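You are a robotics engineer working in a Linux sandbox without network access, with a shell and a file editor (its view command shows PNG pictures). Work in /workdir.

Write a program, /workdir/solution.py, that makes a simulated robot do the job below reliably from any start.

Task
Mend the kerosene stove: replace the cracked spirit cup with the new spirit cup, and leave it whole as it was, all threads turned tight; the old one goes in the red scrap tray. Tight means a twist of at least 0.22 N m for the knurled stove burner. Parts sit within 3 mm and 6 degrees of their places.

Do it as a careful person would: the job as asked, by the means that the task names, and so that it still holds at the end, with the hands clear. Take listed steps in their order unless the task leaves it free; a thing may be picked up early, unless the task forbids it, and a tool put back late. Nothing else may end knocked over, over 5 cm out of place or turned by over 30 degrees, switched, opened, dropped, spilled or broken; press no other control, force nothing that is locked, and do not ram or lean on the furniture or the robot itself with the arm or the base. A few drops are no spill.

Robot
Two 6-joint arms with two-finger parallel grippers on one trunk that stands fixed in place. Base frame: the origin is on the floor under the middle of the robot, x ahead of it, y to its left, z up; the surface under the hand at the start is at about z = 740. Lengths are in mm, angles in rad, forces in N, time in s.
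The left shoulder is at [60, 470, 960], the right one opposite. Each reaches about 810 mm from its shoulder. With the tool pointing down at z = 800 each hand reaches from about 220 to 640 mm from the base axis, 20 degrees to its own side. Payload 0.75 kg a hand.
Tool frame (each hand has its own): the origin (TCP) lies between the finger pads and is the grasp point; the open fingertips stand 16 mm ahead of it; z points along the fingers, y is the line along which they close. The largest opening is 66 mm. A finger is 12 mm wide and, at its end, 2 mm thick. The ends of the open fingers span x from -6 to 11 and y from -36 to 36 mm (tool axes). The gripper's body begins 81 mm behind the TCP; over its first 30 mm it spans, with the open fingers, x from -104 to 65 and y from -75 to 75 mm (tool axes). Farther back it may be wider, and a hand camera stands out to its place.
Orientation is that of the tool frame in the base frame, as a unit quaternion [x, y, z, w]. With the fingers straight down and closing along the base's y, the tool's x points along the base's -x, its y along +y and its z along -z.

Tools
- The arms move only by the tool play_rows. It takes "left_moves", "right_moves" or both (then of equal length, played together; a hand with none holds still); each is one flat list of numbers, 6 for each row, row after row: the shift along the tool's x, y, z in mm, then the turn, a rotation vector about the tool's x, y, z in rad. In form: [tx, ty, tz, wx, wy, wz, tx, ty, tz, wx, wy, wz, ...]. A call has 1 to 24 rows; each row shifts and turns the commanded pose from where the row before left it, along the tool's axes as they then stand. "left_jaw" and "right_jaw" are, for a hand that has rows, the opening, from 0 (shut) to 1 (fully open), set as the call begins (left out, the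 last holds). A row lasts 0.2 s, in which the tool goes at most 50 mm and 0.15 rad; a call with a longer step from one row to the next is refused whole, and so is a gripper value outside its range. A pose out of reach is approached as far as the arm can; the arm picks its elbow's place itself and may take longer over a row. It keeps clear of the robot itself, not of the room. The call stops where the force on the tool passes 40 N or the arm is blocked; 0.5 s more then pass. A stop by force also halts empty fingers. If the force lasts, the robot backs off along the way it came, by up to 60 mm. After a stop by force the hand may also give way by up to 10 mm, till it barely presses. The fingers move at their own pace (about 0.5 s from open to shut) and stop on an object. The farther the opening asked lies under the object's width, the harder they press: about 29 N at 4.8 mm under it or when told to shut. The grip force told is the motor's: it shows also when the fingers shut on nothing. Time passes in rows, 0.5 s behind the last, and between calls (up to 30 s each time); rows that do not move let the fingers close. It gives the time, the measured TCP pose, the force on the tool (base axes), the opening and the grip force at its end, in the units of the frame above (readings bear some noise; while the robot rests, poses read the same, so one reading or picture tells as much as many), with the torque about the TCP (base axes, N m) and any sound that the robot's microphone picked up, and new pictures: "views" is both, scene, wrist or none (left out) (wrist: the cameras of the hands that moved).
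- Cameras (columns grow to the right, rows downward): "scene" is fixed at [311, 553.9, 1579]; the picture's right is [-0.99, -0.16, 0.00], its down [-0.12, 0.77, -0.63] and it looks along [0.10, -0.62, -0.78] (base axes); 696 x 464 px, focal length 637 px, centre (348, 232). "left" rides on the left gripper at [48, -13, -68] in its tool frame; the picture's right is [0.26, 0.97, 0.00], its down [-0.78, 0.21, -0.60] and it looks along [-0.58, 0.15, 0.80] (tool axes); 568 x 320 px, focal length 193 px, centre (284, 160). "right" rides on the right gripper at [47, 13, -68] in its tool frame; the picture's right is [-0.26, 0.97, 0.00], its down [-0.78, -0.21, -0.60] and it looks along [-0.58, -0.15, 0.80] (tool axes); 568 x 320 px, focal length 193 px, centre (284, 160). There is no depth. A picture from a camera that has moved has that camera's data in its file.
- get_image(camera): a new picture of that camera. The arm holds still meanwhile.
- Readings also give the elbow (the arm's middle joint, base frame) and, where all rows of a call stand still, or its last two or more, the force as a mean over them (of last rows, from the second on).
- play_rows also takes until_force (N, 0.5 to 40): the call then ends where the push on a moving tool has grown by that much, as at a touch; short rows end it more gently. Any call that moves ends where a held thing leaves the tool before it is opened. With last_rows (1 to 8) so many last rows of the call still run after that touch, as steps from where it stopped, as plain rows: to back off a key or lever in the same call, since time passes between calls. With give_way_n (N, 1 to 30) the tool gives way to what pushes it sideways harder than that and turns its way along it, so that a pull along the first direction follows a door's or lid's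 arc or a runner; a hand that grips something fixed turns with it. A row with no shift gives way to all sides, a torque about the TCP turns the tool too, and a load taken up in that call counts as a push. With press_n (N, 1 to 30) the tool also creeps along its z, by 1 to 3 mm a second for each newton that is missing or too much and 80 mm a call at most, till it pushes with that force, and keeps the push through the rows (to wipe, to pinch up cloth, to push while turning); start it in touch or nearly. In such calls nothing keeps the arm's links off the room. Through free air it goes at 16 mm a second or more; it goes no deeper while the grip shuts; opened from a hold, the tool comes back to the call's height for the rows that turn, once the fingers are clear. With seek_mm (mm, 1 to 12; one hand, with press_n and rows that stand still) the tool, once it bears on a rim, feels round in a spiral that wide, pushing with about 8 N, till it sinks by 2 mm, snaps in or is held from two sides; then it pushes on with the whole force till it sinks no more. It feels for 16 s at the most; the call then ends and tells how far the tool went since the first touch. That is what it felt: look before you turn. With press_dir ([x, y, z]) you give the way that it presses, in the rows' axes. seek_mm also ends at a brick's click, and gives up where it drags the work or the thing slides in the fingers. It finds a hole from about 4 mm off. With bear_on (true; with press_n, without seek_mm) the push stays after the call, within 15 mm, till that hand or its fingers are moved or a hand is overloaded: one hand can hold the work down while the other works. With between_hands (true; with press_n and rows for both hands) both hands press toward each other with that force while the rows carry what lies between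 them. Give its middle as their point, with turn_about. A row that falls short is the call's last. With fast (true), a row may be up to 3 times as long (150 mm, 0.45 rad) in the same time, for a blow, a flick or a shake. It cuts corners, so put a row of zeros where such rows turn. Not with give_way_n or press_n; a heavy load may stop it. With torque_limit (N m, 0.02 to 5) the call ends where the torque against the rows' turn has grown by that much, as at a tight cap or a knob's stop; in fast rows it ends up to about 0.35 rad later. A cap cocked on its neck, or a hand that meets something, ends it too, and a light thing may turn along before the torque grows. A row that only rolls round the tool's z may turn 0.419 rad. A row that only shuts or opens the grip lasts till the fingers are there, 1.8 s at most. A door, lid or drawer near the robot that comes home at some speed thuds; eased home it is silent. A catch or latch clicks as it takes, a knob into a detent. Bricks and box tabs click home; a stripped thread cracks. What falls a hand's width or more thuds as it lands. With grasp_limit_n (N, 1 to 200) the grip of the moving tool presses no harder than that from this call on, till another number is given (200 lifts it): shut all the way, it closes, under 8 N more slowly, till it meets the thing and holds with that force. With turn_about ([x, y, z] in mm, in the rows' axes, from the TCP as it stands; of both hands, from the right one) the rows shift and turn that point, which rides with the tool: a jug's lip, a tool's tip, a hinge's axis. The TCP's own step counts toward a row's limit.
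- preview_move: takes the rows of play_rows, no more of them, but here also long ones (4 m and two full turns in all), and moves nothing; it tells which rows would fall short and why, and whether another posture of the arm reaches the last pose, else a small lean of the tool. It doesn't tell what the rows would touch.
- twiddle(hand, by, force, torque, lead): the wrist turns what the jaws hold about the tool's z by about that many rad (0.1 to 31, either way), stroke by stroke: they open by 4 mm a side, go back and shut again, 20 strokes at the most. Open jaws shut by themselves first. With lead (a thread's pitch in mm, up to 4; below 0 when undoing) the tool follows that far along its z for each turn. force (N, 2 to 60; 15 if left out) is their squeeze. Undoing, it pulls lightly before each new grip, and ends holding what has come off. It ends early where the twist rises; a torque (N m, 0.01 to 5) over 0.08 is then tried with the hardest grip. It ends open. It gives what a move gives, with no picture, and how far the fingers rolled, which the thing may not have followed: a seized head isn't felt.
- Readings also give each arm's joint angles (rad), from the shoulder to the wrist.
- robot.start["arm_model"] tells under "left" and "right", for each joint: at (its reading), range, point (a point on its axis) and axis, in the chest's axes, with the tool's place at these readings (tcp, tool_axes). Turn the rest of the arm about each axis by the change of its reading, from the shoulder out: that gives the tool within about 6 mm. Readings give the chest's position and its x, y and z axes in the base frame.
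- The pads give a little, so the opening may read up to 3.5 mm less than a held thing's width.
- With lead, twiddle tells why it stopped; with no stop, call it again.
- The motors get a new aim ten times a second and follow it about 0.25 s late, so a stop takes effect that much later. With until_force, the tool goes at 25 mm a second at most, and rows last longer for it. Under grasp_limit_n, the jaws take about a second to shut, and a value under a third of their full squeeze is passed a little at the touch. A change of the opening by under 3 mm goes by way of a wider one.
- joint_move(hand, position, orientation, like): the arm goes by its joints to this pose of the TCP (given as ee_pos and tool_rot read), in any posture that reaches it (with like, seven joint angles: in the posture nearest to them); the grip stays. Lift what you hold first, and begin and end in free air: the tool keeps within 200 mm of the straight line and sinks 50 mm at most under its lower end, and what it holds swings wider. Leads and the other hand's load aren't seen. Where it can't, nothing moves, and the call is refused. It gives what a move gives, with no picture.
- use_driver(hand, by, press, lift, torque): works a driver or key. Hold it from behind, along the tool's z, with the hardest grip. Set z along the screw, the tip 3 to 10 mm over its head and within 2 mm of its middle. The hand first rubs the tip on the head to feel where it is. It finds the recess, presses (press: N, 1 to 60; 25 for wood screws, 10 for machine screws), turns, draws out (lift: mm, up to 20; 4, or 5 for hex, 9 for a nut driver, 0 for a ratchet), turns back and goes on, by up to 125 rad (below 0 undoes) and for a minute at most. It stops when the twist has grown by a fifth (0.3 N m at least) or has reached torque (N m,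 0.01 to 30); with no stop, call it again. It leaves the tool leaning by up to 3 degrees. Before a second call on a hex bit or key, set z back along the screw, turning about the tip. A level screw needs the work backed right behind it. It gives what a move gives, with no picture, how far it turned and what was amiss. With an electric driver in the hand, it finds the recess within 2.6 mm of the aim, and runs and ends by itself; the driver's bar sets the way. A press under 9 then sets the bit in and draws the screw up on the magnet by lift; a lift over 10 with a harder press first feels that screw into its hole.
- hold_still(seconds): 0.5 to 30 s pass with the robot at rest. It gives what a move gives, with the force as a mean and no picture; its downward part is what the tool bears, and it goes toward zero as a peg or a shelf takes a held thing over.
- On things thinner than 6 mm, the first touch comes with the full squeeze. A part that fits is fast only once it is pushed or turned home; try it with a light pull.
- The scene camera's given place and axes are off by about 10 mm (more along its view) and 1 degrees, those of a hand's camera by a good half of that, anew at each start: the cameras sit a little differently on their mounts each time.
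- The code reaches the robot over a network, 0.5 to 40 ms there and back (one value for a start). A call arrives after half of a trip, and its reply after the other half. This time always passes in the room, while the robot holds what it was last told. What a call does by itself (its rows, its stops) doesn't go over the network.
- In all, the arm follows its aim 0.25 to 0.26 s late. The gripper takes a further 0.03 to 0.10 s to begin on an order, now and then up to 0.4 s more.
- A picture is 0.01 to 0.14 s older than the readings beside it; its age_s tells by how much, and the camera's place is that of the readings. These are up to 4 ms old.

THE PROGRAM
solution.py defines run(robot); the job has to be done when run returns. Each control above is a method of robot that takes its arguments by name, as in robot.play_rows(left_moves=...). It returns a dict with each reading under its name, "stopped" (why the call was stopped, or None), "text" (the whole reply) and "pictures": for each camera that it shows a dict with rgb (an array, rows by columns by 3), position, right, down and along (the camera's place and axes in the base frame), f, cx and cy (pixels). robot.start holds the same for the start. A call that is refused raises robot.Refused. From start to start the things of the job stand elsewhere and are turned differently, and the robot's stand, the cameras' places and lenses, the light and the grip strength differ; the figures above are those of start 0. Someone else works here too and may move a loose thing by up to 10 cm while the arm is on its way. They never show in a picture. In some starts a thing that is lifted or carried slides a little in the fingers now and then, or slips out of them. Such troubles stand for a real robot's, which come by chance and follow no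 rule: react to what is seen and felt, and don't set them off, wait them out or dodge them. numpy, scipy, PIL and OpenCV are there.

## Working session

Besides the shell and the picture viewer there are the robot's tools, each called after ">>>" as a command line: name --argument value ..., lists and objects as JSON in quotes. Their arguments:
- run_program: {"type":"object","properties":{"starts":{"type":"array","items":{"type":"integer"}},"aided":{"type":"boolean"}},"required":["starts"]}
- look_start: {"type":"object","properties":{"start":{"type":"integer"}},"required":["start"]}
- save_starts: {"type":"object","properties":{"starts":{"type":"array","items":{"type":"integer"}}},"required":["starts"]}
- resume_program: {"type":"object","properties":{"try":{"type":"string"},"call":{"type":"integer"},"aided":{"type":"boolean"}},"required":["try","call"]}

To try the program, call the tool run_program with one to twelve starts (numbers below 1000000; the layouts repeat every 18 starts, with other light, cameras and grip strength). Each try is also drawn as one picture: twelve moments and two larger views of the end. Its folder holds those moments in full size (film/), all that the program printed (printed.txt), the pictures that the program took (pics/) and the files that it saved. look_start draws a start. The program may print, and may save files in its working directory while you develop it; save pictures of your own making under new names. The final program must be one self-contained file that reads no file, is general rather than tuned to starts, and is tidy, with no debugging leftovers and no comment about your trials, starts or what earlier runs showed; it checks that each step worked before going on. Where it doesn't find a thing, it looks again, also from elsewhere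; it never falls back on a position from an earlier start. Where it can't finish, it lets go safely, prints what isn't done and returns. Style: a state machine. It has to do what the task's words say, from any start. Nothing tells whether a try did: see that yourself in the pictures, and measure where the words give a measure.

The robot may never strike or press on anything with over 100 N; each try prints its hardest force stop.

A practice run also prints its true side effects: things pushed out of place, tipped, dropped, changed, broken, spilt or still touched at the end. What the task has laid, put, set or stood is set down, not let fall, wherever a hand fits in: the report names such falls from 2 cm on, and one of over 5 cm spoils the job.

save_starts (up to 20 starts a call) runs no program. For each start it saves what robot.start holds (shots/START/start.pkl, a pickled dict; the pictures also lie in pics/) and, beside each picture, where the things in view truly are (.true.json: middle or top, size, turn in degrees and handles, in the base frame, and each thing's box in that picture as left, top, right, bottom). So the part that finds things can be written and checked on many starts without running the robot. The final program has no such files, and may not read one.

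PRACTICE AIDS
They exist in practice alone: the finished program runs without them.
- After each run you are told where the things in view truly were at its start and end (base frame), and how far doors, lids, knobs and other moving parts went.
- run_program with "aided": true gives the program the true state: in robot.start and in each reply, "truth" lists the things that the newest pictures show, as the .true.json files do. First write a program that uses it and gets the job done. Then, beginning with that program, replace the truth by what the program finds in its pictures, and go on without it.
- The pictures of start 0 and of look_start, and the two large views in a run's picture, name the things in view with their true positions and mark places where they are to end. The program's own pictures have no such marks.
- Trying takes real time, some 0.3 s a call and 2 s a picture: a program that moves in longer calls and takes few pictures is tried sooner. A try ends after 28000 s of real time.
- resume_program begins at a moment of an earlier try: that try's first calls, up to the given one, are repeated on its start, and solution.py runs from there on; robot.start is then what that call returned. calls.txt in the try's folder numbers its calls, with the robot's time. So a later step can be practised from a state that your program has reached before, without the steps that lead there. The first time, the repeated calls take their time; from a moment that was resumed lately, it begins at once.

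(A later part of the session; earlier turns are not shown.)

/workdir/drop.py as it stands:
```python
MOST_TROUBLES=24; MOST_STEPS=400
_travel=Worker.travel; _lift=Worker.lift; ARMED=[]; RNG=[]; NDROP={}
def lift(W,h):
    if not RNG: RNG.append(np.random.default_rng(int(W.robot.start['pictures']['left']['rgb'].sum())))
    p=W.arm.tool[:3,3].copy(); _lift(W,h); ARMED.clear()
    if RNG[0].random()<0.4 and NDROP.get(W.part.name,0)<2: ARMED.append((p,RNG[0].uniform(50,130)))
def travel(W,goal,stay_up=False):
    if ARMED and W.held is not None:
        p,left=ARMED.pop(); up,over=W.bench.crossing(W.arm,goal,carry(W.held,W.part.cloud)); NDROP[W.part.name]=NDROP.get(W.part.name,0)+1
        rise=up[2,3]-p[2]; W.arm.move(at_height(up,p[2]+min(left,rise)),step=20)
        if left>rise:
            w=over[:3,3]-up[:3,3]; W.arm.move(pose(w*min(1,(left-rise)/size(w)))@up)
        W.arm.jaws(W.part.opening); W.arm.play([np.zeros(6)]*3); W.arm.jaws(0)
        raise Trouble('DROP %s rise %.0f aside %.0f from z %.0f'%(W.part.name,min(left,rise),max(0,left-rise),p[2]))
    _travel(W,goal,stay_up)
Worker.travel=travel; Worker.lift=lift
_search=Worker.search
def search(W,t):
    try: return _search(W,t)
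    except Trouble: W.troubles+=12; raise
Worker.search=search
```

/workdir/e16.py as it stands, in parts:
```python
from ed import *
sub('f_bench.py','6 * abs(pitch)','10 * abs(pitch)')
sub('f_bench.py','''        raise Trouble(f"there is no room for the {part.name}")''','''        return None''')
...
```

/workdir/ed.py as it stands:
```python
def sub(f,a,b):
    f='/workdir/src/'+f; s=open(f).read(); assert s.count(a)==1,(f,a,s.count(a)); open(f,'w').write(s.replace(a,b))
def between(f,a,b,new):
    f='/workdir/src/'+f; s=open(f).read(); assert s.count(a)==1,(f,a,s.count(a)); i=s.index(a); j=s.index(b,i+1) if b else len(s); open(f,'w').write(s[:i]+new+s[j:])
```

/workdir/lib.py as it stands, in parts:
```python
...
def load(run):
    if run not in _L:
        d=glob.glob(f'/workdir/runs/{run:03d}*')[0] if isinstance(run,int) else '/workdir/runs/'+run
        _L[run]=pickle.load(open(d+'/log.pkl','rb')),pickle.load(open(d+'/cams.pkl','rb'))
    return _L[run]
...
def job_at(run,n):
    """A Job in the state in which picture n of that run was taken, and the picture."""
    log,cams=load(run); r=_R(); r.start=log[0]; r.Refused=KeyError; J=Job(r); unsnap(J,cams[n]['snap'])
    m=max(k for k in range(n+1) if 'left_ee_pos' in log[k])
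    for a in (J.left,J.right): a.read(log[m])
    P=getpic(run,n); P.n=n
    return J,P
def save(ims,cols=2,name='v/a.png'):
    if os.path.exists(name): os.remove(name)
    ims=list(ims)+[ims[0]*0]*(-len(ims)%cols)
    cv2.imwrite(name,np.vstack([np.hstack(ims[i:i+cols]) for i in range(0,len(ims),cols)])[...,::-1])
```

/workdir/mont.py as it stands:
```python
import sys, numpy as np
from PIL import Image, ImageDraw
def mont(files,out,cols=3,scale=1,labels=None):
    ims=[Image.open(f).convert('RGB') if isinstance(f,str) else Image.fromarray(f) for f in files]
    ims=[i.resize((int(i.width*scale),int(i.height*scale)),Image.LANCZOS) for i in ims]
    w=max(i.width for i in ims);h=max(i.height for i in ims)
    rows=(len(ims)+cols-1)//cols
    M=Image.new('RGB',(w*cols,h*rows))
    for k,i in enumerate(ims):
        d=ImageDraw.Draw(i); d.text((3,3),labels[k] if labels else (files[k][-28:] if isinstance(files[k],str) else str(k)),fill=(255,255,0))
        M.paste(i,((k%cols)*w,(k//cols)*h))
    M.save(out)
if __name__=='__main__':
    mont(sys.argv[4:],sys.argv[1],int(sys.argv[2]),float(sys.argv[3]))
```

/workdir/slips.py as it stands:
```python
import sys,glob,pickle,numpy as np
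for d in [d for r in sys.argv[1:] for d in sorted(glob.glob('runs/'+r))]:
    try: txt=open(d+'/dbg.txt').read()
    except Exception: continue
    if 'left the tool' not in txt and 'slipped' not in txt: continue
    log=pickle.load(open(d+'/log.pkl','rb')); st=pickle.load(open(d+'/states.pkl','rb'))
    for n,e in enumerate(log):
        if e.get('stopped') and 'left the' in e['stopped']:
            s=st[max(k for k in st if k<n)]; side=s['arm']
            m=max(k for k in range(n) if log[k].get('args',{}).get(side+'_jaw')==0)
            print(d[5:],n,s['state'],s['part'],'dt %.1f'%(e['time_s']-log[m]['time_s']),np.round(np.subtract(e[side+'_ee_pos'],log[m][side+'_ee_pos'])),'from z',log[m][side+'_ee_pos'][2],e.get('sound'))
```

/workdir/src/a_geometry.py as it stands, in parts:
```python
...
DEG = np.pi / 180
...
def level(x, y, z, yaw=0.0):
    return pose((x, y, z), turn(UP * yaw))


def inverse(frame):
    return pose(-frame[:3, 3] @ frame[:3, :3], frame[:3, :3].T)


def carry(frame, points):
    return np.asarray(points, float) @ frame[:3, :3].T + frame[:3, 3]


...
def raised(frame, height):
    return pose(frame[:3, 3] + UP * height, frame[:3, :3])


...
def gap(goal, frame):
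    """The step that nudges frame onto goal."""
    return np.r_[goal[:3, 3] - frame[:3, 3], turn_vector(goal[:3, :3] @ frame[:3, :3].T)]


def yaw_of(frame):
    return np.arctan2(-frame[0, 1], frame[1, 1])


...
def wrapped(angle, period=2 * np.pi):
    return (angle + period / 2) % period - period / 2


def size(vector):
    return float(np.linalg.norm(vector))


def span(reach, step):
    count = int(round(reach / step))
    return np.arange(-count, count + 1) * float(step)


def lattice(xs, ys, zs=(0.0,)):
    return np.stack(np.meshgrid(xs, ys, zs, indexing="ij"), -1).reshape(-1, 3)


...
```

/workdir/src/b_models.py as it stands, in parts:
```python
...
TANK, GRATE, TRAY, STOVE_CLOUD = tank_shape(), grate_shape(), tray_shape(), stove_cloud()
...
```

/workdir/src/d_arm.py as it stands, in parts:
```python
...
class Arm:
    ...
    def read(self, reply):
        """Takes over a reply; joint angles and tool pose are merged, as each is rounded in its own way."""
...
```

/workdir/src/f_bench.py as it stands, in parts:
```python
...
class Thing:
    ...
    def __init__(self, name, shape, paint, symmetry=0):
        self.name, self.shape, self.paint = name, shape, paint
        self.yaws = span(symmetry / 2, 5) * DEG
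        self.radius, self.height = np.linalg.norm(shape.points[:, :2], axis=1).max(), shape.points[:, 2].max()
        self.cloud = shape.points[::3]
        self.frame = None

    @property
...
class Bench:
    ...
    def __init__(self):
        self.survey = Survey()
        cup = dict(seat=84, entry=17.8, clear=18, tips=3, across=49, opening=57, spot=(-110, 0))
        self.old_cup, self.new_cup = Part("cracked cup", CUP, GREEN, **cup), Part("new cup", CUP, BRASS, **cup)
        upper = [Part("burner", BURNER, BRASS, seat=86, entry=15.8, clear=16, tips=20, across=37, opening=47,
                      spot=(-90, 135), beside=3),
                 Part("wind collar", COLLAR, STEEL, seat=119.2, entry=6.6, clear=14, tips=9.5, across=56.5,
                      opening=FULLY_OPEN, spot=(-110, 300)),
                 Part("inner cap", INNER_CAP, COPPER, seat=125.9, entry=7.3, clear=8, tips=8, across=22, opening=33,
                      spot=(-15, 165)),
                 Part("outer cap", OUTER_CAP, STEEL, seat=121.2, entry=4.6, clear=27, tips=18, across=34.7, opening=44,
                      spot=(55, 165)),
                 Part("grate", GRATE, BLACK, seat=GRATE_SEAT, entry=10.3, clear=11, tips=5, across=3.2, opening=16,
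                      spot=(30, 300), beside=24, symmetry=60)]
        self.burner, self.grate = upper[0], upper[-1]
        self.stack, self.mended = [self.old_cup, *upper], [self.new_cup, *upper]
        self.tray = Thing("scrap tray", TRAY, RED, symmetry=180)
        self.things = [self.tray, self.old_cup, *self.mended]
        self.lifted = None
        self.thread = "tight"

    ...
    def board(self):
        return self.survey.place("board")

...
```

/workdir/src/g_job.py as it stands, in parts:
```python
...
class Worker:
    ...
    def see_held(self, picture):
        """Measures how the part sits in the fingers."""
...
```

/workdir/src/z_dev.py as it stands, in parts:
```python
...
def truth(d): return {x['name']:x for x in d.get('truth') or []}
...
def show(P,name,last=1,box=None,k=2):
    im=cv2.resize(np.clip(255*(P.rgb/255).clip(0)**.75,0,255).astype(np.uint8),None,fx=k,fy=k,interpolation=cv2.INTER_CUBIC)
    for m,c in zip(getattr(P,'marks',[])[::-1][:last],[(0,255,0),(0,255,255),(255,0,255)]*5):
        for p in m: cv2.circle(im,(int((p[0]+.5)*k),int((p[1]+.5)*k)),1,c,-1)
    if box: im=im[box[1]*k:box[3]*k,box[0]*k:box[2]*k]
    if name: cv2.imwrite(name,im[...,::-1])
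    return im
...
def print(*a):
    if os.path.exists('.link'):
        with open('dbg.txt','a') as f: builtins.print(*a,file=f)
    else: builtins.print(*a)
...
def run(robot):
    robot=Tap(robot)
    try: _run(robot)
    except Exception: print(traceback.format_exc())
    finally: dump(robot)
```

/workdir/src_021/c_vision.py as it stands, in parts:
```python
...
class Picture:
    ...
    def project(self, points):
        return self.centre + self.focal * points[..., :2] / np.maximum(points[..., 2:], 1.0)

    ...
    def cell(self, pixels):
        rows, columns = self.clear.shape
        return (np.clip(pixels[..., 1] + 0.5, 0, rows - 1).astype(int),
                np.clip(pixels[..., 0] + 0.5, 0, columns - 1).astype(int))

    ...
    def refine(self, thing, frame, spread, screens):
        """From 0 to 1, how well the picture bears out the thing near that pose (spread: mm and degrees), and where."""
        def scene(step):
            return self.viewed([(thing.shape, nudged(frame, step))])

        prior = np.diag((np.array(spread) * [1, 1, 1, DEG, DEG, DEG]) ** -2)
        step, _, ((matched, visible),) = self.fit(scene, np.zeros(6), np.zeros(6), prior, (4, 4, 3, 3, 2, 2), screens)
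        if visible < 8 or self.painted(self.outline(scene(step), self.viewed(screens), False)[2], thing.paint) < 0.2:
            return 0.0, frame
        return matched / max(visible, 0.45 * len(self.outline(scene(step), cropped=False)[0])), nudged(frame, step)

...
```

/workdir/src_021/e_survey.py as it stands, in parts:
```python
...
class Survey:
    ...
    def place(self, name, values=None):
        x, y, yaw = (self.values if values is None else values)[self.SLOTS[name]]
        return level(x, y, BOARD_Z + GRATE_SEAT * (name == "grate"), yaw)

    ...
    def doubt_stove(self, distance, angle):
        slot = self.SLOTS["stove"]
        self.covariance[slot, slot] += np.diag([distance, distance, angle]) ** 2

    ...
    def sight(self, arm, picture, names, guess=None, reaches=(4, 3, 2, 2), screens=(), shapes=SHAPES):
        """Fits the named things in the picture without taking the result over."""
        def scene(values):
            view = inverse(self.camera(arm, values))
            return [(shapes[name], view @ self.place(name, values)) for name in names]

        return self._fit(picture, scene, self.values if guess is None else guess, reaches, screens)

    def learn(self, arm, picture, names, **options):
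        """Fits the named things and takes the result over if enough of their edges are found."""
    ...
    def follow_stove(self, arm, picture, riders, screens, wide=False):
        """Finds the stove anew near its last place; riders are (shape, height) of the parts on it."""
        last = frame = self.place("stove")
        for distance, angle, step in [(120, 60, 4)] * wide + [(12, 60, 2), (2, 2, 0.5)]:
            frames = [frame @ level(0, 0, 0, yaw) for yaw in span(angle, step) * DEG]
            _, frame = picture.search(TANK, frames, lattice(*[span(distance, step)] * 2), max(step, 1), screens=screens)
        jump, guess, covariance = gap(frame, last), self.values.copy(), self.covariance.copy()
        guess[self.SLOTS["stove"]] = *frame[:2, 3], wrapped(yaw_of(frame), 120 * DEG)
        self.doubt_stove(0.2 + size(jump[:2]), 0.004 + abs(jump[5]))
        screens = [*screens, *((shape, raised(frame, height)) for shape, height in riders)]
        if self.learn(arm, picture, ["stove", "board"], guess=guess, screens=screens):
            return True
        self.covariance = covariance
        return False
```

View /workdir/v/a.png

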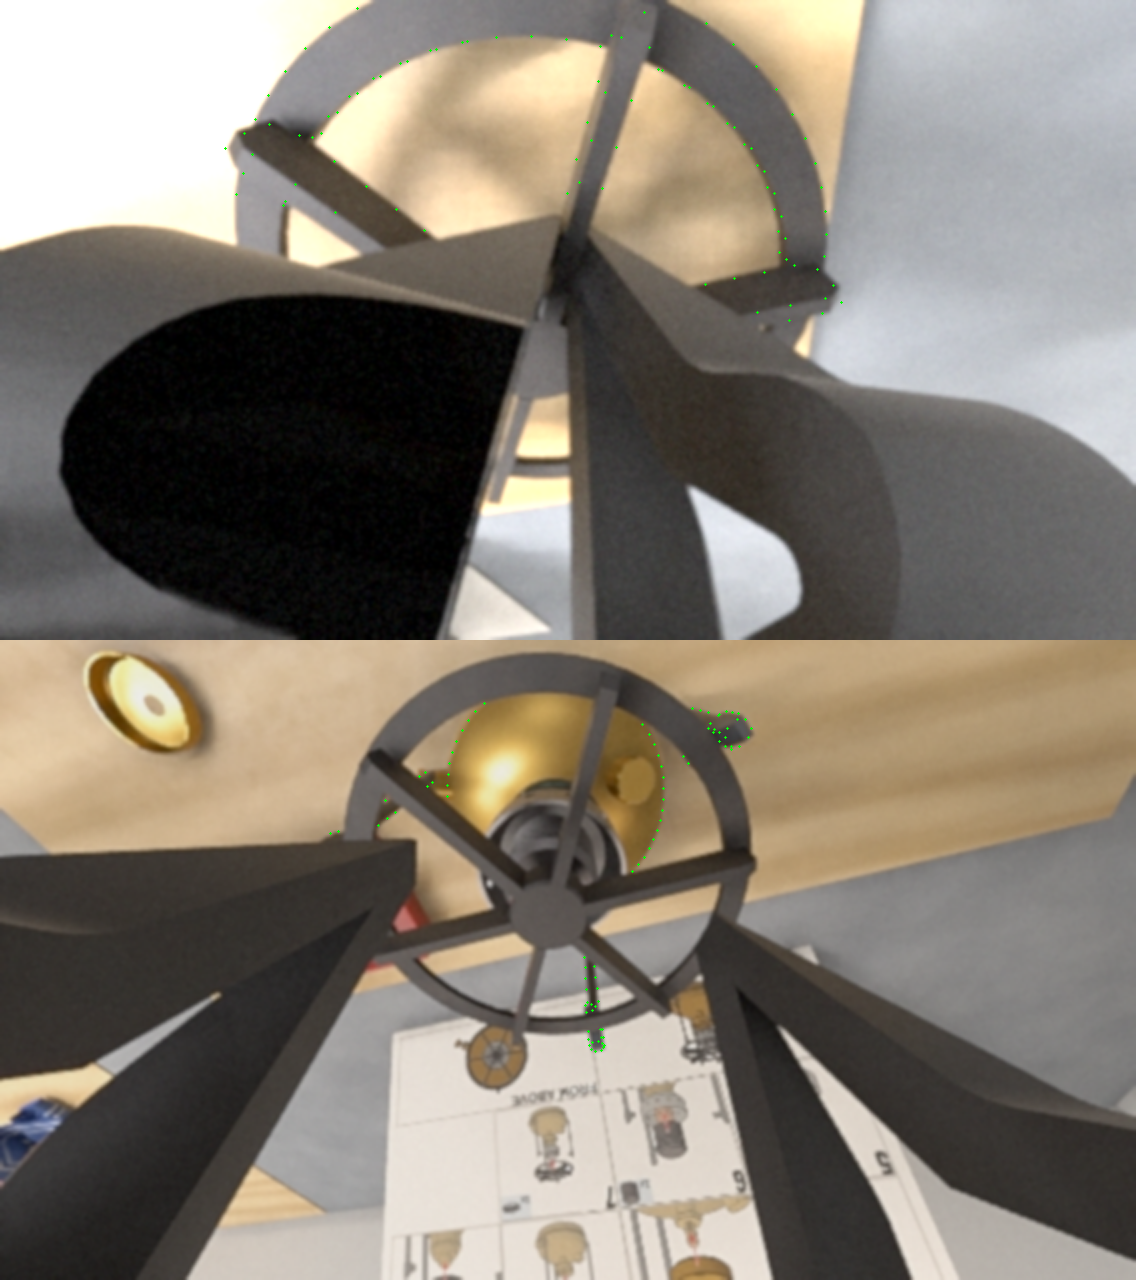

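```bash
cd /workdir && cat > e17.py <<'E'
from ed import *
between('e_survey.py','''        last = frame = self.place("stove")''',None,'''        last, before, tries = self.place("stove"), self.covariance.copy(), []
        for stages in ([], [(120, 60, 4)] * wide + [(12, 60, 2)]):
            frame = last
            for distance, angle, step in stages + [(2, 2, 0.5)]:
                hiding = [*screens, *((shape, raised(frame, height)) for shape, height in riders)]
                frames = [frame @ level(0, 0, 0, yaw) for yaw in span(angle, step) * DEG]
                _, frame = picture.search(TANK, frames, lattice(*[span(distance, step)] * 2), max(step, 1), screens=hiding)
            jump, guess = gap(frame, last), self.values.copy()
            guess[self.SLOTS["stove"]] = *frame[:2, 3], wrapped(yaw_of(frame), 120 * DEG)
            self.doubt_stove(0.2 + size(jump[:2]), 0.004 + abs(jump[5]))
            matched, visible = self.sight(arm, picture, ["stove", "board"], guess, screens=hiding)[2][0]
            tries.append((matched / (visible + 20), guess, hiding, self.covariance))
            self.covariance = before.copy()
        _, guess, hiding, self.covariance = max(tries, key=lambda entry: entry[0])
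        if self.learn(arm, picture, ["stove", "board"], guess=guess, screens=hiding):
            return True
        self.covariance = before
        return False

''')
sub('c_vision.py','0.45 * len(self.outline','thing.least_view * len(self.outline')
sub('f_bench.py','''        self.cloud = shape.points[::3]
''','''        self.cloud = shape.points[::3]
        self.least_view = 0.25 if shape is GRATE else 0.45
''')
sub('f_bench.py','across=3.2','across=3.5')
E
python3 e17.py; python3 - <<'E'
from lib import *
for r,n in (('022_start8',23),('022_start8',41),('022_start10',30),('022_start11',23)):
    J,P=job_at(r,n); J.see_held(P); print([(v['centre'],v.get('tilt')) for k,v in P.truth.items() if 'grate' in k])
for n in (12,15,17,19):
    J,P=job_at('022_start10',n); J.survey.follow_stove(J.arm,P,[(p.shape,p.seat) for p in J.bench.stack],[],n>12)
E
python3 mk.py drop.py
```

```text
    find 23 grate 29 q 0.79 [-21.5   0.1  19.5] lean 0.5 yaw -30.0
[([453.0, 528.0, 777.0], 0)]
    find 41 grate 29 q 0.80 [-20.9   0.2  21.1] lean 0.7 yaw -30.1
[([450.0, 528.0, 779.0], 1)]
    find 30 grate 29 q 0.83 [-20.6   0.1  20.9] lean 0.1 yaw -30.1
[([405.0, 424.0, 782.0], 1)]
    find 23 grate 29 q 0.80 [-20.2   0.1  21.2] lean 4.2 yaw -30.1
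[([402.0, 425.0, 775.0], 4)]
    learn 12 left True [62 91 39 39] [396.4  126.01  -0.44] cam [-0.1 -0.  -0.1 -0.   0.  -0. ]
    learn 15 left True [ 94 129  49  50] [396.46 126.07  -0.38] cam [ 0.  -0.1 -0.2 -0.   0.  -0.1]
    learn 17 left True [ 83 124  67  69] [396.69 126.12  -0.66] cam [ 0. -0.  0. -0.  0. -0.]
    learn 19 left True [ 71 101  68  70] [396.74 126.83  -0.69] cam [-0. -0.  0. -0.  0. -0.]
```

>>> run_program --starts '[3,6,7,8,10,13,16,19,20,23]' --aided true

```text
start 3: the program ran to its end; ended at 195 s after 96 calls; force stops 0; side effects: none; picture: runs/023_start3/film.png
truly, at the start (base frame, mm): new spirit cup middle [302.0, -50.0, 756.0], turned -7.0 degrees; steel wind collar middle [454.0, 180.0, 880.0], turned -90.0 degrees; perforated outer cap middle [454.0, 180.0, 886.0], turned -90.0 degrees; black pan grate middle [454.0, 180.0, 915.0], turned -90.0 degrees; knurled stove burner middle [454.0, 180.0, 859.0], turned -90.0 degrees; cracked spirit cup middle [454.0, 180.0, 840.0], turned -90.0 degrees; kero scrap top [494.0, -10.0, 753.0], turned -90.0 degrees; brass stove tank middle [459.0, 168.0, 833.0], turned -90.0 degrees; kerosene stove board middle [429.0, 180.0, 750.0], turned -90.0 degrees; red scrap tray middle [494.0, -10.0, 763.0], turned -90.0 degrees
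truly, at the end (base frame, mm): new spirit cup middle [302.0, -50.0, 756.0], turned -7.0 degrees; steel wind collar middle [454.0, 179.0, 880.0], turned -94.0 degrees; perforated outer cap middle [454.0, 180.0, 886.0], turned -91.0 degrees; black pan grate middle [472.0, 253.0, 804.0], turned -68.0 degrees; knurled stove burner middle [454.0, 180.0, 859.0], turned -90.0 degrees; cracked spirit cup middle [454.0, 180.0, 840.0], turned -90.0 degrees; kero scrap top [494.0, -10.0, 753.0], turned -90.0 degrees; teal pack towel middle [465.0, -562.0, 761.0], its own corners [[561.0, -481.0, 741.0], [536.0, -555.0, 741.0], [425.0, -664.0, 758.0], [482.0, -491.0, 747.0]], 22% lying open; brass stove tank middle [459.0, 168.0, 833.0], turned -90.0 degrees; kerosene stove board middle [429.0, 180.0, 750.0], turned -90.0 degrees

start 6: the program ran to its end; ended at 288 s after 193 calls; force stops 0; side effects: none; picture: runs/023_start6/film.png
truly, at the start (base frame, mm): new spirit cup middle [321.0, -3.0, 756.0], turned -9.0 degrees; steel wind collar middle [454.0, 80.0, 880.0], turned -90.0 degrees; perforated outer cap middle [454.0, 80.0, 886.0], turned -90.0 degrees; black pan grate middle [454.0, 80.0, 915.0], turned -90.0 degrees; knurled stove burner middle [454.0, 80.0, 859.0], turned -90.0 degrees; cracked spirit cup middle [454.0, 80.0, 840.0], turned -90.0 degrees; kero scrap top [457.0, -90.0, 753.0], turned 95.0 degrees; brass stove tank middle [458.0, 68.0, 833.0], turned -90.0 degrees; red scrap tray middle [457.0, -90.0, 763.0], turned 95.0 degrees; kerosene stove board middle [429.0, 80.0, 750.0], turned -90.0 degrees
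truly, at the end (base frame, mm): new spirit cup middle [321.0, -3.0, 756.0], turned -9.0 degrees; steel wind collar middle [450.0, 90.0, 881.0], turned -92.0 degrees; copper inner cap middle [456.0, 245.0, 760.0], turned 66.0 degrees; perforated outer cap middle [489.0, 243.0, 765.0], turned -76.0 degrees; black pan grate middle [455.0, 376.0, 757.0], turned -91.0 degrees; knurled stove burner middle [453.0, 81.0, 859.0], turned -90.0 degrees; cracked spirit cup middle [453.0, 81.0, 840.0], turned -90.0 degrees; kero scrap top [457.0, -90.0, 753.0], turned 95.0 degrees

start 7: the program ran to its end; ended at 241 s after 140 calls; force stops 0; side effects: none; picture: runs/023_start7/film.png
truly, at the start (base frame, mm): new spirit cup middle [398.0, -14.0, 756.0], turned -115.0 degrees; steel wind collar middle [454.0, 130.0, 880.0], turned -90.0 degrees; perforated outer cap middle [454.0, 130.0, 886.0], turned -90.0 degrees; black pan grate middle [454.0, 130.0, 915.0], turned -90.0 degrees; knurled stove burner middle [454.0, 130.0, 859.0], turned -90.0 degrees; cracked spirit cup middle [454.0, 130.0, 840.0], turned -90.0 degrees; kero scrap top [494.0, -60.0, 753.0], turned -90.0 degrees; red scrap tray middle [494.0, -60.0, 763.0], turned -90.0 degrees; brass stove tank middle [459.0, 118.0, 833.0], turned -90.0 degrees; kerosene stove board middle [429.0, 130.0, 750.0], turned -90.0 degrees
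truly, at the end (base frame, mm): new spirit cup middle [398.0, -14.0, 756.0], turned -115.0 degrees; steel wind collar middle [453.0, 131.0, 880.0], turned -89.0 degrees; copper inner cap middle [453.0, 131.0, 886.0], turned -89.0 degrees; perforated outer cap middle [494.0, 341.0, 767.0], turned -10.0 degrees; black pan grate middle [454.0, 425.0, 757.0], turned -90.0 degrees; knurled stove burner middle [453.0, 131.0, 859.0], turned -90.0 degrees; cracked spirit cup middle [453.0, 131.0, 840.0], turned -90.0 degrees; kero scrap top [494.0, -60.0, 753.0], turned -90.0 degrees; teal pack towel middle [465.0, -612.0, 761.0], its own corners [[561.0, -531.0, 741.0], [536.0, -605.0, 741.0], [425.0, -714.0, 758.0], [482.0, -541.0, 747.0]], 22% lying open

start 8: the program ran to its end; ended at 759 s after 533 calls; force stops 0; side effects: none; picture: runs/023_start8/film.png
truly, at the start (base frame, mm): new spirit cup middle [375.0, 24.0, 756.0], turned -53.0 degrees; steel wind collar middle [454.0, 230.0, 880.0], turned -90.0 degrees; perforated outer cap middle [454.0, 230.0, 886.0], turned -90.0 degrees; black pan grate middle [454.0, 230.0, 915.0], turned -90.0 degrees; knurled stove burner middle [454.0, 230.0, 859.0], turned -90.0 degrees; cracked spirit cup middle [454.0, 230.0, 840.0], turned -90.0 degrees; kero scrap top [494.0, 40.0, 753.0], turned -90.0 degrees; brass stove tank middle [459.0, 218.0, 833.0], turned -90.0 degrees; kerosene stove board middle [429.0, 230.0, 750.0], turned -90.0 degrees; red scrap tray middle [494.0, 40.0, 763.0], turned -90.0 degrees; kerosene stove leaflet middle [718.0, 216.0, 873.0], turned -83.0 degrees
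truly, at the end (base frame, mm): new spirit cup middle [447.0, 231.0, 840.0], turned -53.0 degrees; steel wind collar middle [446.0, 232.0, 880.0], turned -83.0 degrees; perforated outer cap middle [446.0, 232.0, 886.0], turned -80.0 degrees; black pan grate middle [446.0, 232.0, 915.0], turned -89.0 degrees; knurled stove burner middle [447.0, 232.0, 859.0], turned 158.0 degrees; cracked spirit cup middle [511.0, 48.0, 760.0], turned -149.0 degrees; kero scrap top [502.0, 41.0, 753.0], turned -92.0 degrees; teal pack towel middle [465.0, -512.0, 761.0], its own corners [[561.0, -431.0, 741.0], [536.0, -505.0, 741.0], [425.0, -614.0, 758.0], [482.0, -441.0, 747.0]], 22% lying open; brass stove tank middle [451.0, 220.0, 833.0], turned -89.0 degrees; kerosene stove board middle [429.0, 230.0, 750.0], turned -90.0 degrees

start 10: the program ran to its end; ended at 378 s after 234 calls; force stops 0; side effects: none; picture: runs/023_start10/film.png
truly, at the start (base frame, mm): new spirit cup middle [292.0, -91.0, 756.0], turned 157.0 degrees; steel wind collar middle [404.0, 130.0, 880.0], turned -90.0 degrees; perforated outer cap middle [404.0, 130.0, 886.0], turned -90.0 degrees; black pan grate middle [404.0, 130.0, 915.0], turned -90.0 degrees; knurled stove burner middle [404.0, 130.0, 859.0], turned -90.0 degrees; cracked spirit cup middle [404.0, 130.0, 840.0], turned -90.0 degrees; kero scrap top [444.0, -60.0, 753.0], turned -90.0 degrees; red scrap tray middle [444.0, -60.0, 763.0], turned -90.0 degrees; brass stove tank middle [409.0, 118.0, 833.0], turned -90.0 degrees; kerosene stove board middle [379.0, 130.0, 750.0], turned -90.0 degrees
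truly, at the end (base frame, mm): new spirit cup middle [292.0, -91.0, 756.0], turned 157.0 degrees; steel wind collar middle [267.0, 435.0, 760.0], turned -89.0 degrees; perforated outer cap middle [437.0, 293.0, 765.0], turned -75.0 degrees; black pan grate middle [404.0, 425.0, 757.0], turned -90.0 degrees; knurled stove burner middle [483.0, 27.0, 768.0], turned 120.0 degrees; cracked spirit cup middle [397.0, 137.0, 840.0], turned -87.0 degrees; teal pack towel middle [415.0, -612.0, 761.0], its own corners [[511.0, -531.0, 741.0], [486.0, -605.0, 741.0], [375.0, -714.0, 758.0], [432.0, -541.0, 747.0]], 22% lying open; brass stove tank middle [402.0, 125.0, 833.0], turned -88.0 degrees

start 13: the program ran to its end; ended at 227 s after 109 calls; force stops 0; side effects: none; picture: runs/023_start13/film.png
truly, at the start (base frame, mm): steel wind collar middle [404.0, 230.0, 880.0], turned -90.0 degrees; perforated outer cap middle [404.0, 230.0, 886.0], turned -90.0 degrees; black pan grate middle [404.0, 230.0, 915.0], turned -90.0 degrees; knurled stove burner middle [404.0, 230.0, 859.0], turned -90.0 degrees; cracked spirit cup middle [404.0, 230.0, 840.0], turned -90.0 degrees; kero scrap top [444.0, 40.0, 753.0], turned -90.0 degrees; teal pack towel middle [415.0, -512.0, 761.0], its own corners [[511.0, -431.0, 741.0], [486.0, -505.0, 741.0], [375.0, -614.0, 758.0], [432.0, -441.0, 747.0]], 22% lying open; brass stove tank middle [409.0, 218.0, 833.0], turned -90.0 degrees; blue bandana middle [720.0, -518.0, 765.0], its own corners [[776.0, -478.0, 777.0], [863.0, -493.0, 748.0], [607.0, -496.0, 831.0], [591.0, -555.0, 740.0]], 21% lying open; kerosene stove board middle [379.0, 230.0, 750.0], turned -90.0 degrees; red hiking sock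 middle [481.0, -798.0, 743.0], its own corners (two of the hem, then the upper outer ends) [[349.0, -937.0, 746.0], [560.0, -840.0, 741.0], [570.0, -616.0, 742.0], [489.0, -616.0, 745.0]], the middle of its top edge [460.0, -812.0, 742.0], 100% lying open
truly, at the end (base frame, mm): new spirit cup middle [331.0, 31.0, 756.0], turned -168.0 degrees; steel wind collar middle [406.0, 230.0, 880.0], turned -92.0 degrees; perforated outer cap middle [405.0, 230.0, 886.0], turned -92.0 degrees; black pan grate middle [416.0, 322.0, 795.0], turned -61.0 degrees; knurled stove burner middle [405.0, 231.0, 859.0], turned -92.0 degrees; cracked spirit cup middle [405.0, 231.0, 840.0], turned -92.0 degrees; kero scrap top [444.0, 40.0, 753.0], turned -90.0 degrees; teal pack towel middle [415.0, -512.0, 761.0], its own corners [[511.0, -431.0, 741.0], [486.0, -505.0, 741.0], [375.0, -614.0, 758.0], [432.0, -441.0, 747.0]], 22% lying open; brass stove tank middle [409.0, 218.0, 833.0], turned -92.0 degrees; kerosene stove board middle [379.0, 230.0, 750.0], turned -90.0 degrees

start 16: the program ran to its end; ended at 249 s after 138 calls; force stops 0; side effects: none; picture: runs/023_start16/film.png
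truly, at the start (base frame, mm): new spirit cup middle [366.0, -41.0, 756.0], turned -177.0 degrees; steel wind collar middle [454.0, 180.0, 880.0], turned -90.0 degrees; perforated outer cap middle [454.0, 180.0, 886.0], turned -90.0 degrees; black pan grate middle [454.0, 180.0, 915.0], turned -90.0 degrees; knurled stove burner middle [454.0, 180.0, 859.0], turned -90.0 degrees; cracked spirit cup middle [454.0, 180.0, 840.0], turned -90.0 degrees; kero scrap top [494.0, -10.0, 753.0], turned -90.0 degrees; brass stove tank middle [459.0, 168.0, 833.0], turned -90.0 degrees; red scrap tray middle [494.0, -10.0, 763.0], turned -90.0 degrees; kerosene stove board middle [429.0, 180.0, 750.0], turned -90.0 degrees
truly, at the end (base frame, mm): new spirit cup middle [366.0, -41.0, 756.0], turned -177.0 degrees; steel wind collar middle [454.0, 180.0, 880.0], turned -90.0 degrees; copper inner cap middle [454.0, 180.0, 886.0], turned -90.0 degrees; perforated outer cap middle [294.0, 473.0, 767.0], turned -35.0 degrees; black pan grate middle [454.0, 476.0, 757.0], turned -90.0 degrees; knurled stove burner middle [454.0, 180.0, 859.0], turned -90.0 degrees; cracked spirit cup middle [454.0, 180.0, 840.0], turned -90.0 degrees; kero scrap top [494.0, -10.0, 753.0], turned -90.0 degrees; teal pack towel middle [465.0, -562.0, 761.0], its own corners [[561.0, -481.0, 741.0], [536.0, -555.0, 741.0], [425.0, -664.0, 758.0], [482.0, -491.0, 747.0]], 22% lying open; brass stove tank middle [458.0, 168.0, 833.0], turned -90.0 degrees

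start 19: the program ran to its end; ended at 266 s after 114 calls; force stops 0; side effects: none; picture: runs/023_start19/film.png
truly, at the start (base frame, mm): new spirit cup middle [316.0, 118.0, 756.0], turned 47.0 degrees; steel wind collar middle [454.0, 230.0, 880.0], turned -90.0 degrees; perforated outer cap middle [454.0, 230.0, 886.0], turned -90.0 degrees; black pan grate middle [454.0, 230.0, 915.0], turned -90.0 degrees; knurled stove burner middle [454.0, 230.0, 859.0], turned -90.0 degrees; cracked spirit cup middle [454.0, 230.0, 840.0], turned -90.0 degrees; kero scrap top [447.0, 47.0, 753.0], turned 86.0 degrees; red scrap tray middle [447.0, 47.0, 763.0], turned 86.0 degrees; brass stove tank middle [459.0, 218.0, 833.0], turned -90.0 degrees; kerosene stove board middle [429.0, 230.0, 750.0], turned -90.0 degrees
truly, at the end (base frame, mm): new spirit cup middle [316.0, 118.0, 756.0], turned 47.0 degrees; steel wind collar middle [454.0, 230.0, 880.0], turned -104.0 degrees; perforated outer cap middle [454.0, 230.0, 886.0], turned -115.0 degrees; black pan grate middle [472.0, 297.0, 806.0], turned -70.0 degrees; knurled stove burner middle [454.0, 231.0, 859.0], turned -90.0 degrees; cracked spirit cup middle [454.0, 231.0, 840.0], turned -90.0 degrees; kero scrap top [447.0, 47.0, 753.0], turned 86.0 degrees; teal pack towel middle [465.0, -512.0, 761.0], its own corners [[561.0, -431.0, 741.0], [536.0, -505.0, 741.0], [425.0, -614.0, 758.0], [482.0, -441.0, 747.0]], 22% lying open; brass stove tank middle [459.0, 218.0, 833.0], turned -90.0 degrees; kerosene stove board middle [429.0, 230.0, 750.0], turned -90.0 degrees

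start 20: the program ran to its end; ended at 214 s after 102 calls; force stops 0; side effects: none; picture: runs/023_start20/film.png
truly, at the start (base frame, mm): new spirit cup middle [318.0, -124.0, 756.0], turned -145.0 degrees; steel wind collar middle [454.0, 80.0, 880.0], turned -90.0 degrees; perforated outer cap middle [454.0, 80.0, 886.0], turned -90.0 degrees; black pan grate middle [454.0, 80.0, 915.0], turned -90.0 degrees; knurled stove burner middle [454.0, 80.0, 859.0], turned -90.0 degrees; cracked spirit cup middle [454.0, 80.0, 840.0], turned -90.0 degrees; kero scrap top [494.0, -110.0, 753.0], turned -90.0 degrees; brass stove tank middle [459.0, 68.0, 833.0], turned -90.0 degrees; red scrap tray middle [494.0, -110.0, 763.0], turned -90.0 degrees; kerosene stove board middle [429.0, 80.0, 750.0], turned -90.0 degrees
truly, at the end (base frame, mm): new spirit cup middle [318.0, -124.0, 756.0], turned -145.0 degrees; steel wind collar middle [454.0, 79.0, 880.0], turned -91.0 degrees; perforated outer cap middle [454.0, 79.0, 886.0], turned -90.0 degrees; black pan grate middle [474.0, 149.0, 805.0], turned -71.0 degrees; knurled stove burner middle [454.0, 79.0, 859.0], turned -91.0 degrees; cracked spirit cup middle [454.0, 79.0, 840.0], turned -91.0 degrees; kero scrap top [494.0, -110.0, 753.0], turned -90.0 degrees

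start 23: the program ran to its end; ended at 297 s after 129 calls; force stops 0; side effects: none; picture: runs/023_start23/film.png
truly, at the start (base frame, mm): new spirit cup middle [283.0, 4.0, 756.0], turned -109.0 degrees; steel wind collar middle [404.0, 230.0, 880.0], turned -90.0 degrees; perforated outer cap middle [404.0, 230.0, 886.0], turned -90.0 degrees; black pan grate middle [404.0, 230.0, 915.0], turned -90.0 degrees; knurled stove burner middle [404.0, 230.0, 859.0], turned -90.0 degrees; cracked spirit cup middle [404.0, 230.0, 840.0], turned -90.0 degrees; kero scrap top [408.0, 64.0, 753.0], turned 7.0 degrees; red scrap tray middle [408.0, 64.0, 763.0], turned 7.0 degrees; brass stove tank middle [409.0, 218.0, 833.0], turned -90.0 degrees; kerosene stove board middle [379.0, 230.0, 750.0], turned -90.0 degrees
truly, at the end (base frame, mm): new spirit cup middle [283.0, 4.0, 756.0], turned -109.0 degrees; steel wind collar middle [404.0, 230.0, 880.0], turned -90.0 degrees; perforated outer cap middle [404.0, 230.0, 886.0], turned -88.0 degrees; black pan grate middle [456.0, 302.0, 793.0], turned -46.0 degrees; knurled stove burner middle [404.0, 230.0, 859.0], turned -90.0 degrees; cracked spirit cup middle [404.0, 230.0, 840.0], turned -90.0 degrees; kero scrap top [408.0, 64.0, 753.0], turned 7.0 degrees; teal pack towel middle [415.0, -512.0, 761.0], its own corners [[511.0, -431.0, 741.0], [486.0, -505.0, 741.0], [375.0, -614.0, 758.0], [432.0, -441.0, 747.0]], 22% lying open; brass stove tank middle [408.0, 218.0, 833.0], turned -90.0 degrees; kerosene stove board middle [379.0, 230.0, 750.0], turned -90.0 degrees
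```

```bash
cd /workdir && cat > drops.py <<'E'
import sys,glob,pickle,re,numpy as np
for d in [d for r in sys.argv[1:] for d in sorted(glob.glob('runs/'+r))]:
    L=open(d+'/dbg.txt').read().splitlines(); log=pickle.load(open(d+'/log.pkl','rb')); n=0; part=''
    print('==',d[5:],L[-1][:90])
    for l in L:
        w=l.split()
        if len(w)>2 and w[0].isdigit() and w[1].endswith('s'):
            n=int(w[0]); part=' '.join(w[3:])
            if w[2]=='recover':
                key={'cracked cup':'cracked','new cup':'new spirit'}.get(part,part); t=None
                for e in log[n+1:]:
                    t=next((x for x in e.get('truth') or [] if key in x['name']),None) if e.get('pictures') else None
                    if t: break
                print('  ',n,last[11:100],'|',part,'->',t and (t['centre'],'tilt',t.get('tilt'),'pic',e['n']))
        if l.startswith('Trouble'): last=l
        if 'Error' in l: print(l)
E
python3 drops.py '023*'; python3 slips.py '023*'
```

```text
== 023_start10 Not done: the new cup is not fitted; the burner is not fitted; the wind collar is not fitt
   143 put_aside: DROP burner rise 84 aside 0 from z 878 | burner -> ([401.0, 133.0, 863.0], 'tilt', 0, 'pic', 149)
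   159 put_aside: DROP burner rise 78 aside 0 from z 877 | burner -> ([483.0, 27.0, 768.0], 'tilt', 65, 'pic', 165)
   193 locate: the burner is not to be seen | burner -> ([483.0, 27.0, 768.0], 'tilt', 65, 'pic', 199)
== 023_start13 Not done: the new cup is not fitted; the grate is not fitted; the cracked cup is not in th
   23 put_aside: DROP grate rise 28 aside 53 from z 927 | grate -> ([416.0, 322.0, 795.0], 'tilt', 36, 'pic', 29)
   61 locate: the grate is not to be seen | grate -> ([416.0, 322.0, 795.0], 'tilt', 36, 'pic', 67)
== 023_start16 Not done: the new cup is not fitted; the outer cap is not fitted; the grate is not fitted;
   38 put_aside: DROP outer cap rise 49 aside 33 from z 905 | outer cap -> ([294.0, 473.0, 767.0], 'tilt', 90, 'pic', 44)
   84 locate: the outer cap is not to be seen | outer cap -> ([294.0, 473.0, 767.0], 'tilt', 90, 'pic', 90)
== 023_start19 Not done: the new cup is not fitted; the grate is not fitted; the cracked cup is not in th
   23 put_aside: DROP grate rise 31 aside 60 from z 930 | grate -> ([472.0, 297.0, 806.0], 'tilt', 50, 'pic', 29)
   67 locate: the grate is not to be seen | grate -> ([472.0, 297.0, 806.0], 'tilt', 50, 'pic', 73)
== 023_start20 Not done: the new cup is not fitted; the grate is not fitted; the cracked cup is not in th
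   32 put_aside: DROP grate rise 31 aside 60 from z 927 | grate -> ([474.0, 149.0, 805.0], 'tilt', 49, 'pic', 38)
   62 locate: the grate is not to be seen | grate -> ([474.0, 149.0, 805.0], 'tilt', 49, 'pic', 68)
== 023_start23 Not done: the new cup is not fitted; the grate is not fitted; the cracked cup is not in th
   29 put_aside: DROP grate rise 28 aside 43 from z 927 | grate -> ([456.0, 302.0, 793.0], 'tilt', 33, 'pic', 35)
   78 locate: the grate is not to be seen | grate -> ([456.0, 302.0, 793.0], 'tilt', 33, 'pic', 84)
== 023_start3 Not done: the new cup is not fitted; the grate is not fitted; the cracked cup is not in th
   30 put_aside: DROP grate rise 31 aside 59 from z 927 | grate -> ([472.0, 253.0, 804.0], 'tilt', 48, 'pic', 36)
   60 locate: the grate is not to be seen | grate -> ([472.0, 253.0, 804.0], 'tilt', 48, 'pic', 66)
== 023_start6 Not done: the new cup is not fitted; the wind collar is not fitted; the inner cap is not f
   76 put_aside: DROP inner cap rise 57 aside 26 from z 898 | inner cap -> ([456.0, 245.0, 760.0], 'tilt', 180, 'pic', 82)
   104 put_aside: DROP wind collar rise 65 aside 0 from z 892 | wind collar -> ([454.0, 81.0, 880.0], 'tilt', 0, 'pic', 110)
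   124 put_aside: DROP wind collar rise 69 aside 4 from z 893 | wind collar -> ([450.0, 90.0, 881.0], 'tilt', 24, 'pic', 130)
   157 locate: the wind collar is not to be seen | wind collar -> ([450.0, 90.0, 881.0], 'tilt', 24, 'pic', 163)
== 023_start7 Not done: the new cup is not fitted; the outer cap is not fitted; the grate is not fitted;
   47 put_aside: DROP outer cap rise 49 aside 79 from z 903 | outer cap -> ([494.0, 341.0, 767.0], 'tilt', 90, 'pic', 53)
   85 locate: the outer cap is not to be seen | outer cap -> ([494.0, 341.0, 767.0], 'tilt', 90, 'pic', 91)
== 023_start8 The stove is mended and the cracked cup lies in the tray.
   239 fit: DROP burner rise 113 aside 0 from z 785 | burner -> ([340.0, 358.0, 772.0], 'tilt', 0, 'pic', 245)
   353 fit: DROP wind collar rise 68 aside 0 from z 776 | wind collar -> ([314.0, 537.0, 760.0], 'tilt', 0, 'pic', 359)
   376 fit: DROP wind collar rise 97 aside 0 from z 775 | wind collar -> ([310.0, 540.0, 760.0], 'tilt', 0, 'pic', 382)
   428 fit: DROP inner cap rise 55 aside 0 from z 774 | inner cap -> ([402.0, 400.0, 760.0], 'tilt', 0, 'pic', 434)
```

```bash
cd /workdir && cat >> lib.py <<'E'
def crop(run,n,key,half=32,k=5):
    J,P=job_at(run,n); log=load(run)[0]
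    t=[v for q,v in P.truth.items() if key in q]
    if not t: return None
    off=J.bench.board[:2,3]-[v for q,v in truth(log[0]).items() if 'board' in q][0]['centre'][:2]
    p=np.array(t[0]['centre'])+[*off,0]; q=carry(inverse(P.camera),p); c=P.project(q)
    if not P.clear[P.cell(c)]: return None
    x=int(np.clip(c[0]-half,0,568-2*half)); y=int(np.clip(c[1]-half,0,320-2*half)); P.marks=[]
    im=np.ascontiguousarray(show(P,None,box=(x,y,x+2*half,y+2*half),k=k)); cv2.putText(im,f"{run[4:]}/{n} t{t[0].get('tilt')} d{size(q):.0f}",(3,14),0,.5,(0,255,0)); return im
E
python3 - <<'E'
from lib import *
ims=[]
for r,n0,key,m in (('023_start6',82,'inner',3),('023_start6',130,'collar',2),('023_start10',165,'burner',3),('023_start16',44,'outer',2),('023_start7',53,'outer',2),('021_start14',168,'burner',2),('023_start8',434,'inner',2)):
    c=[crop(r,n,key) for n in sorted(load(r)[1]) if n0<=n<n0+25]; ims+=[i for i in c if i is not None][:m]
save(ims,4)
E
```

```text
(no output)
```

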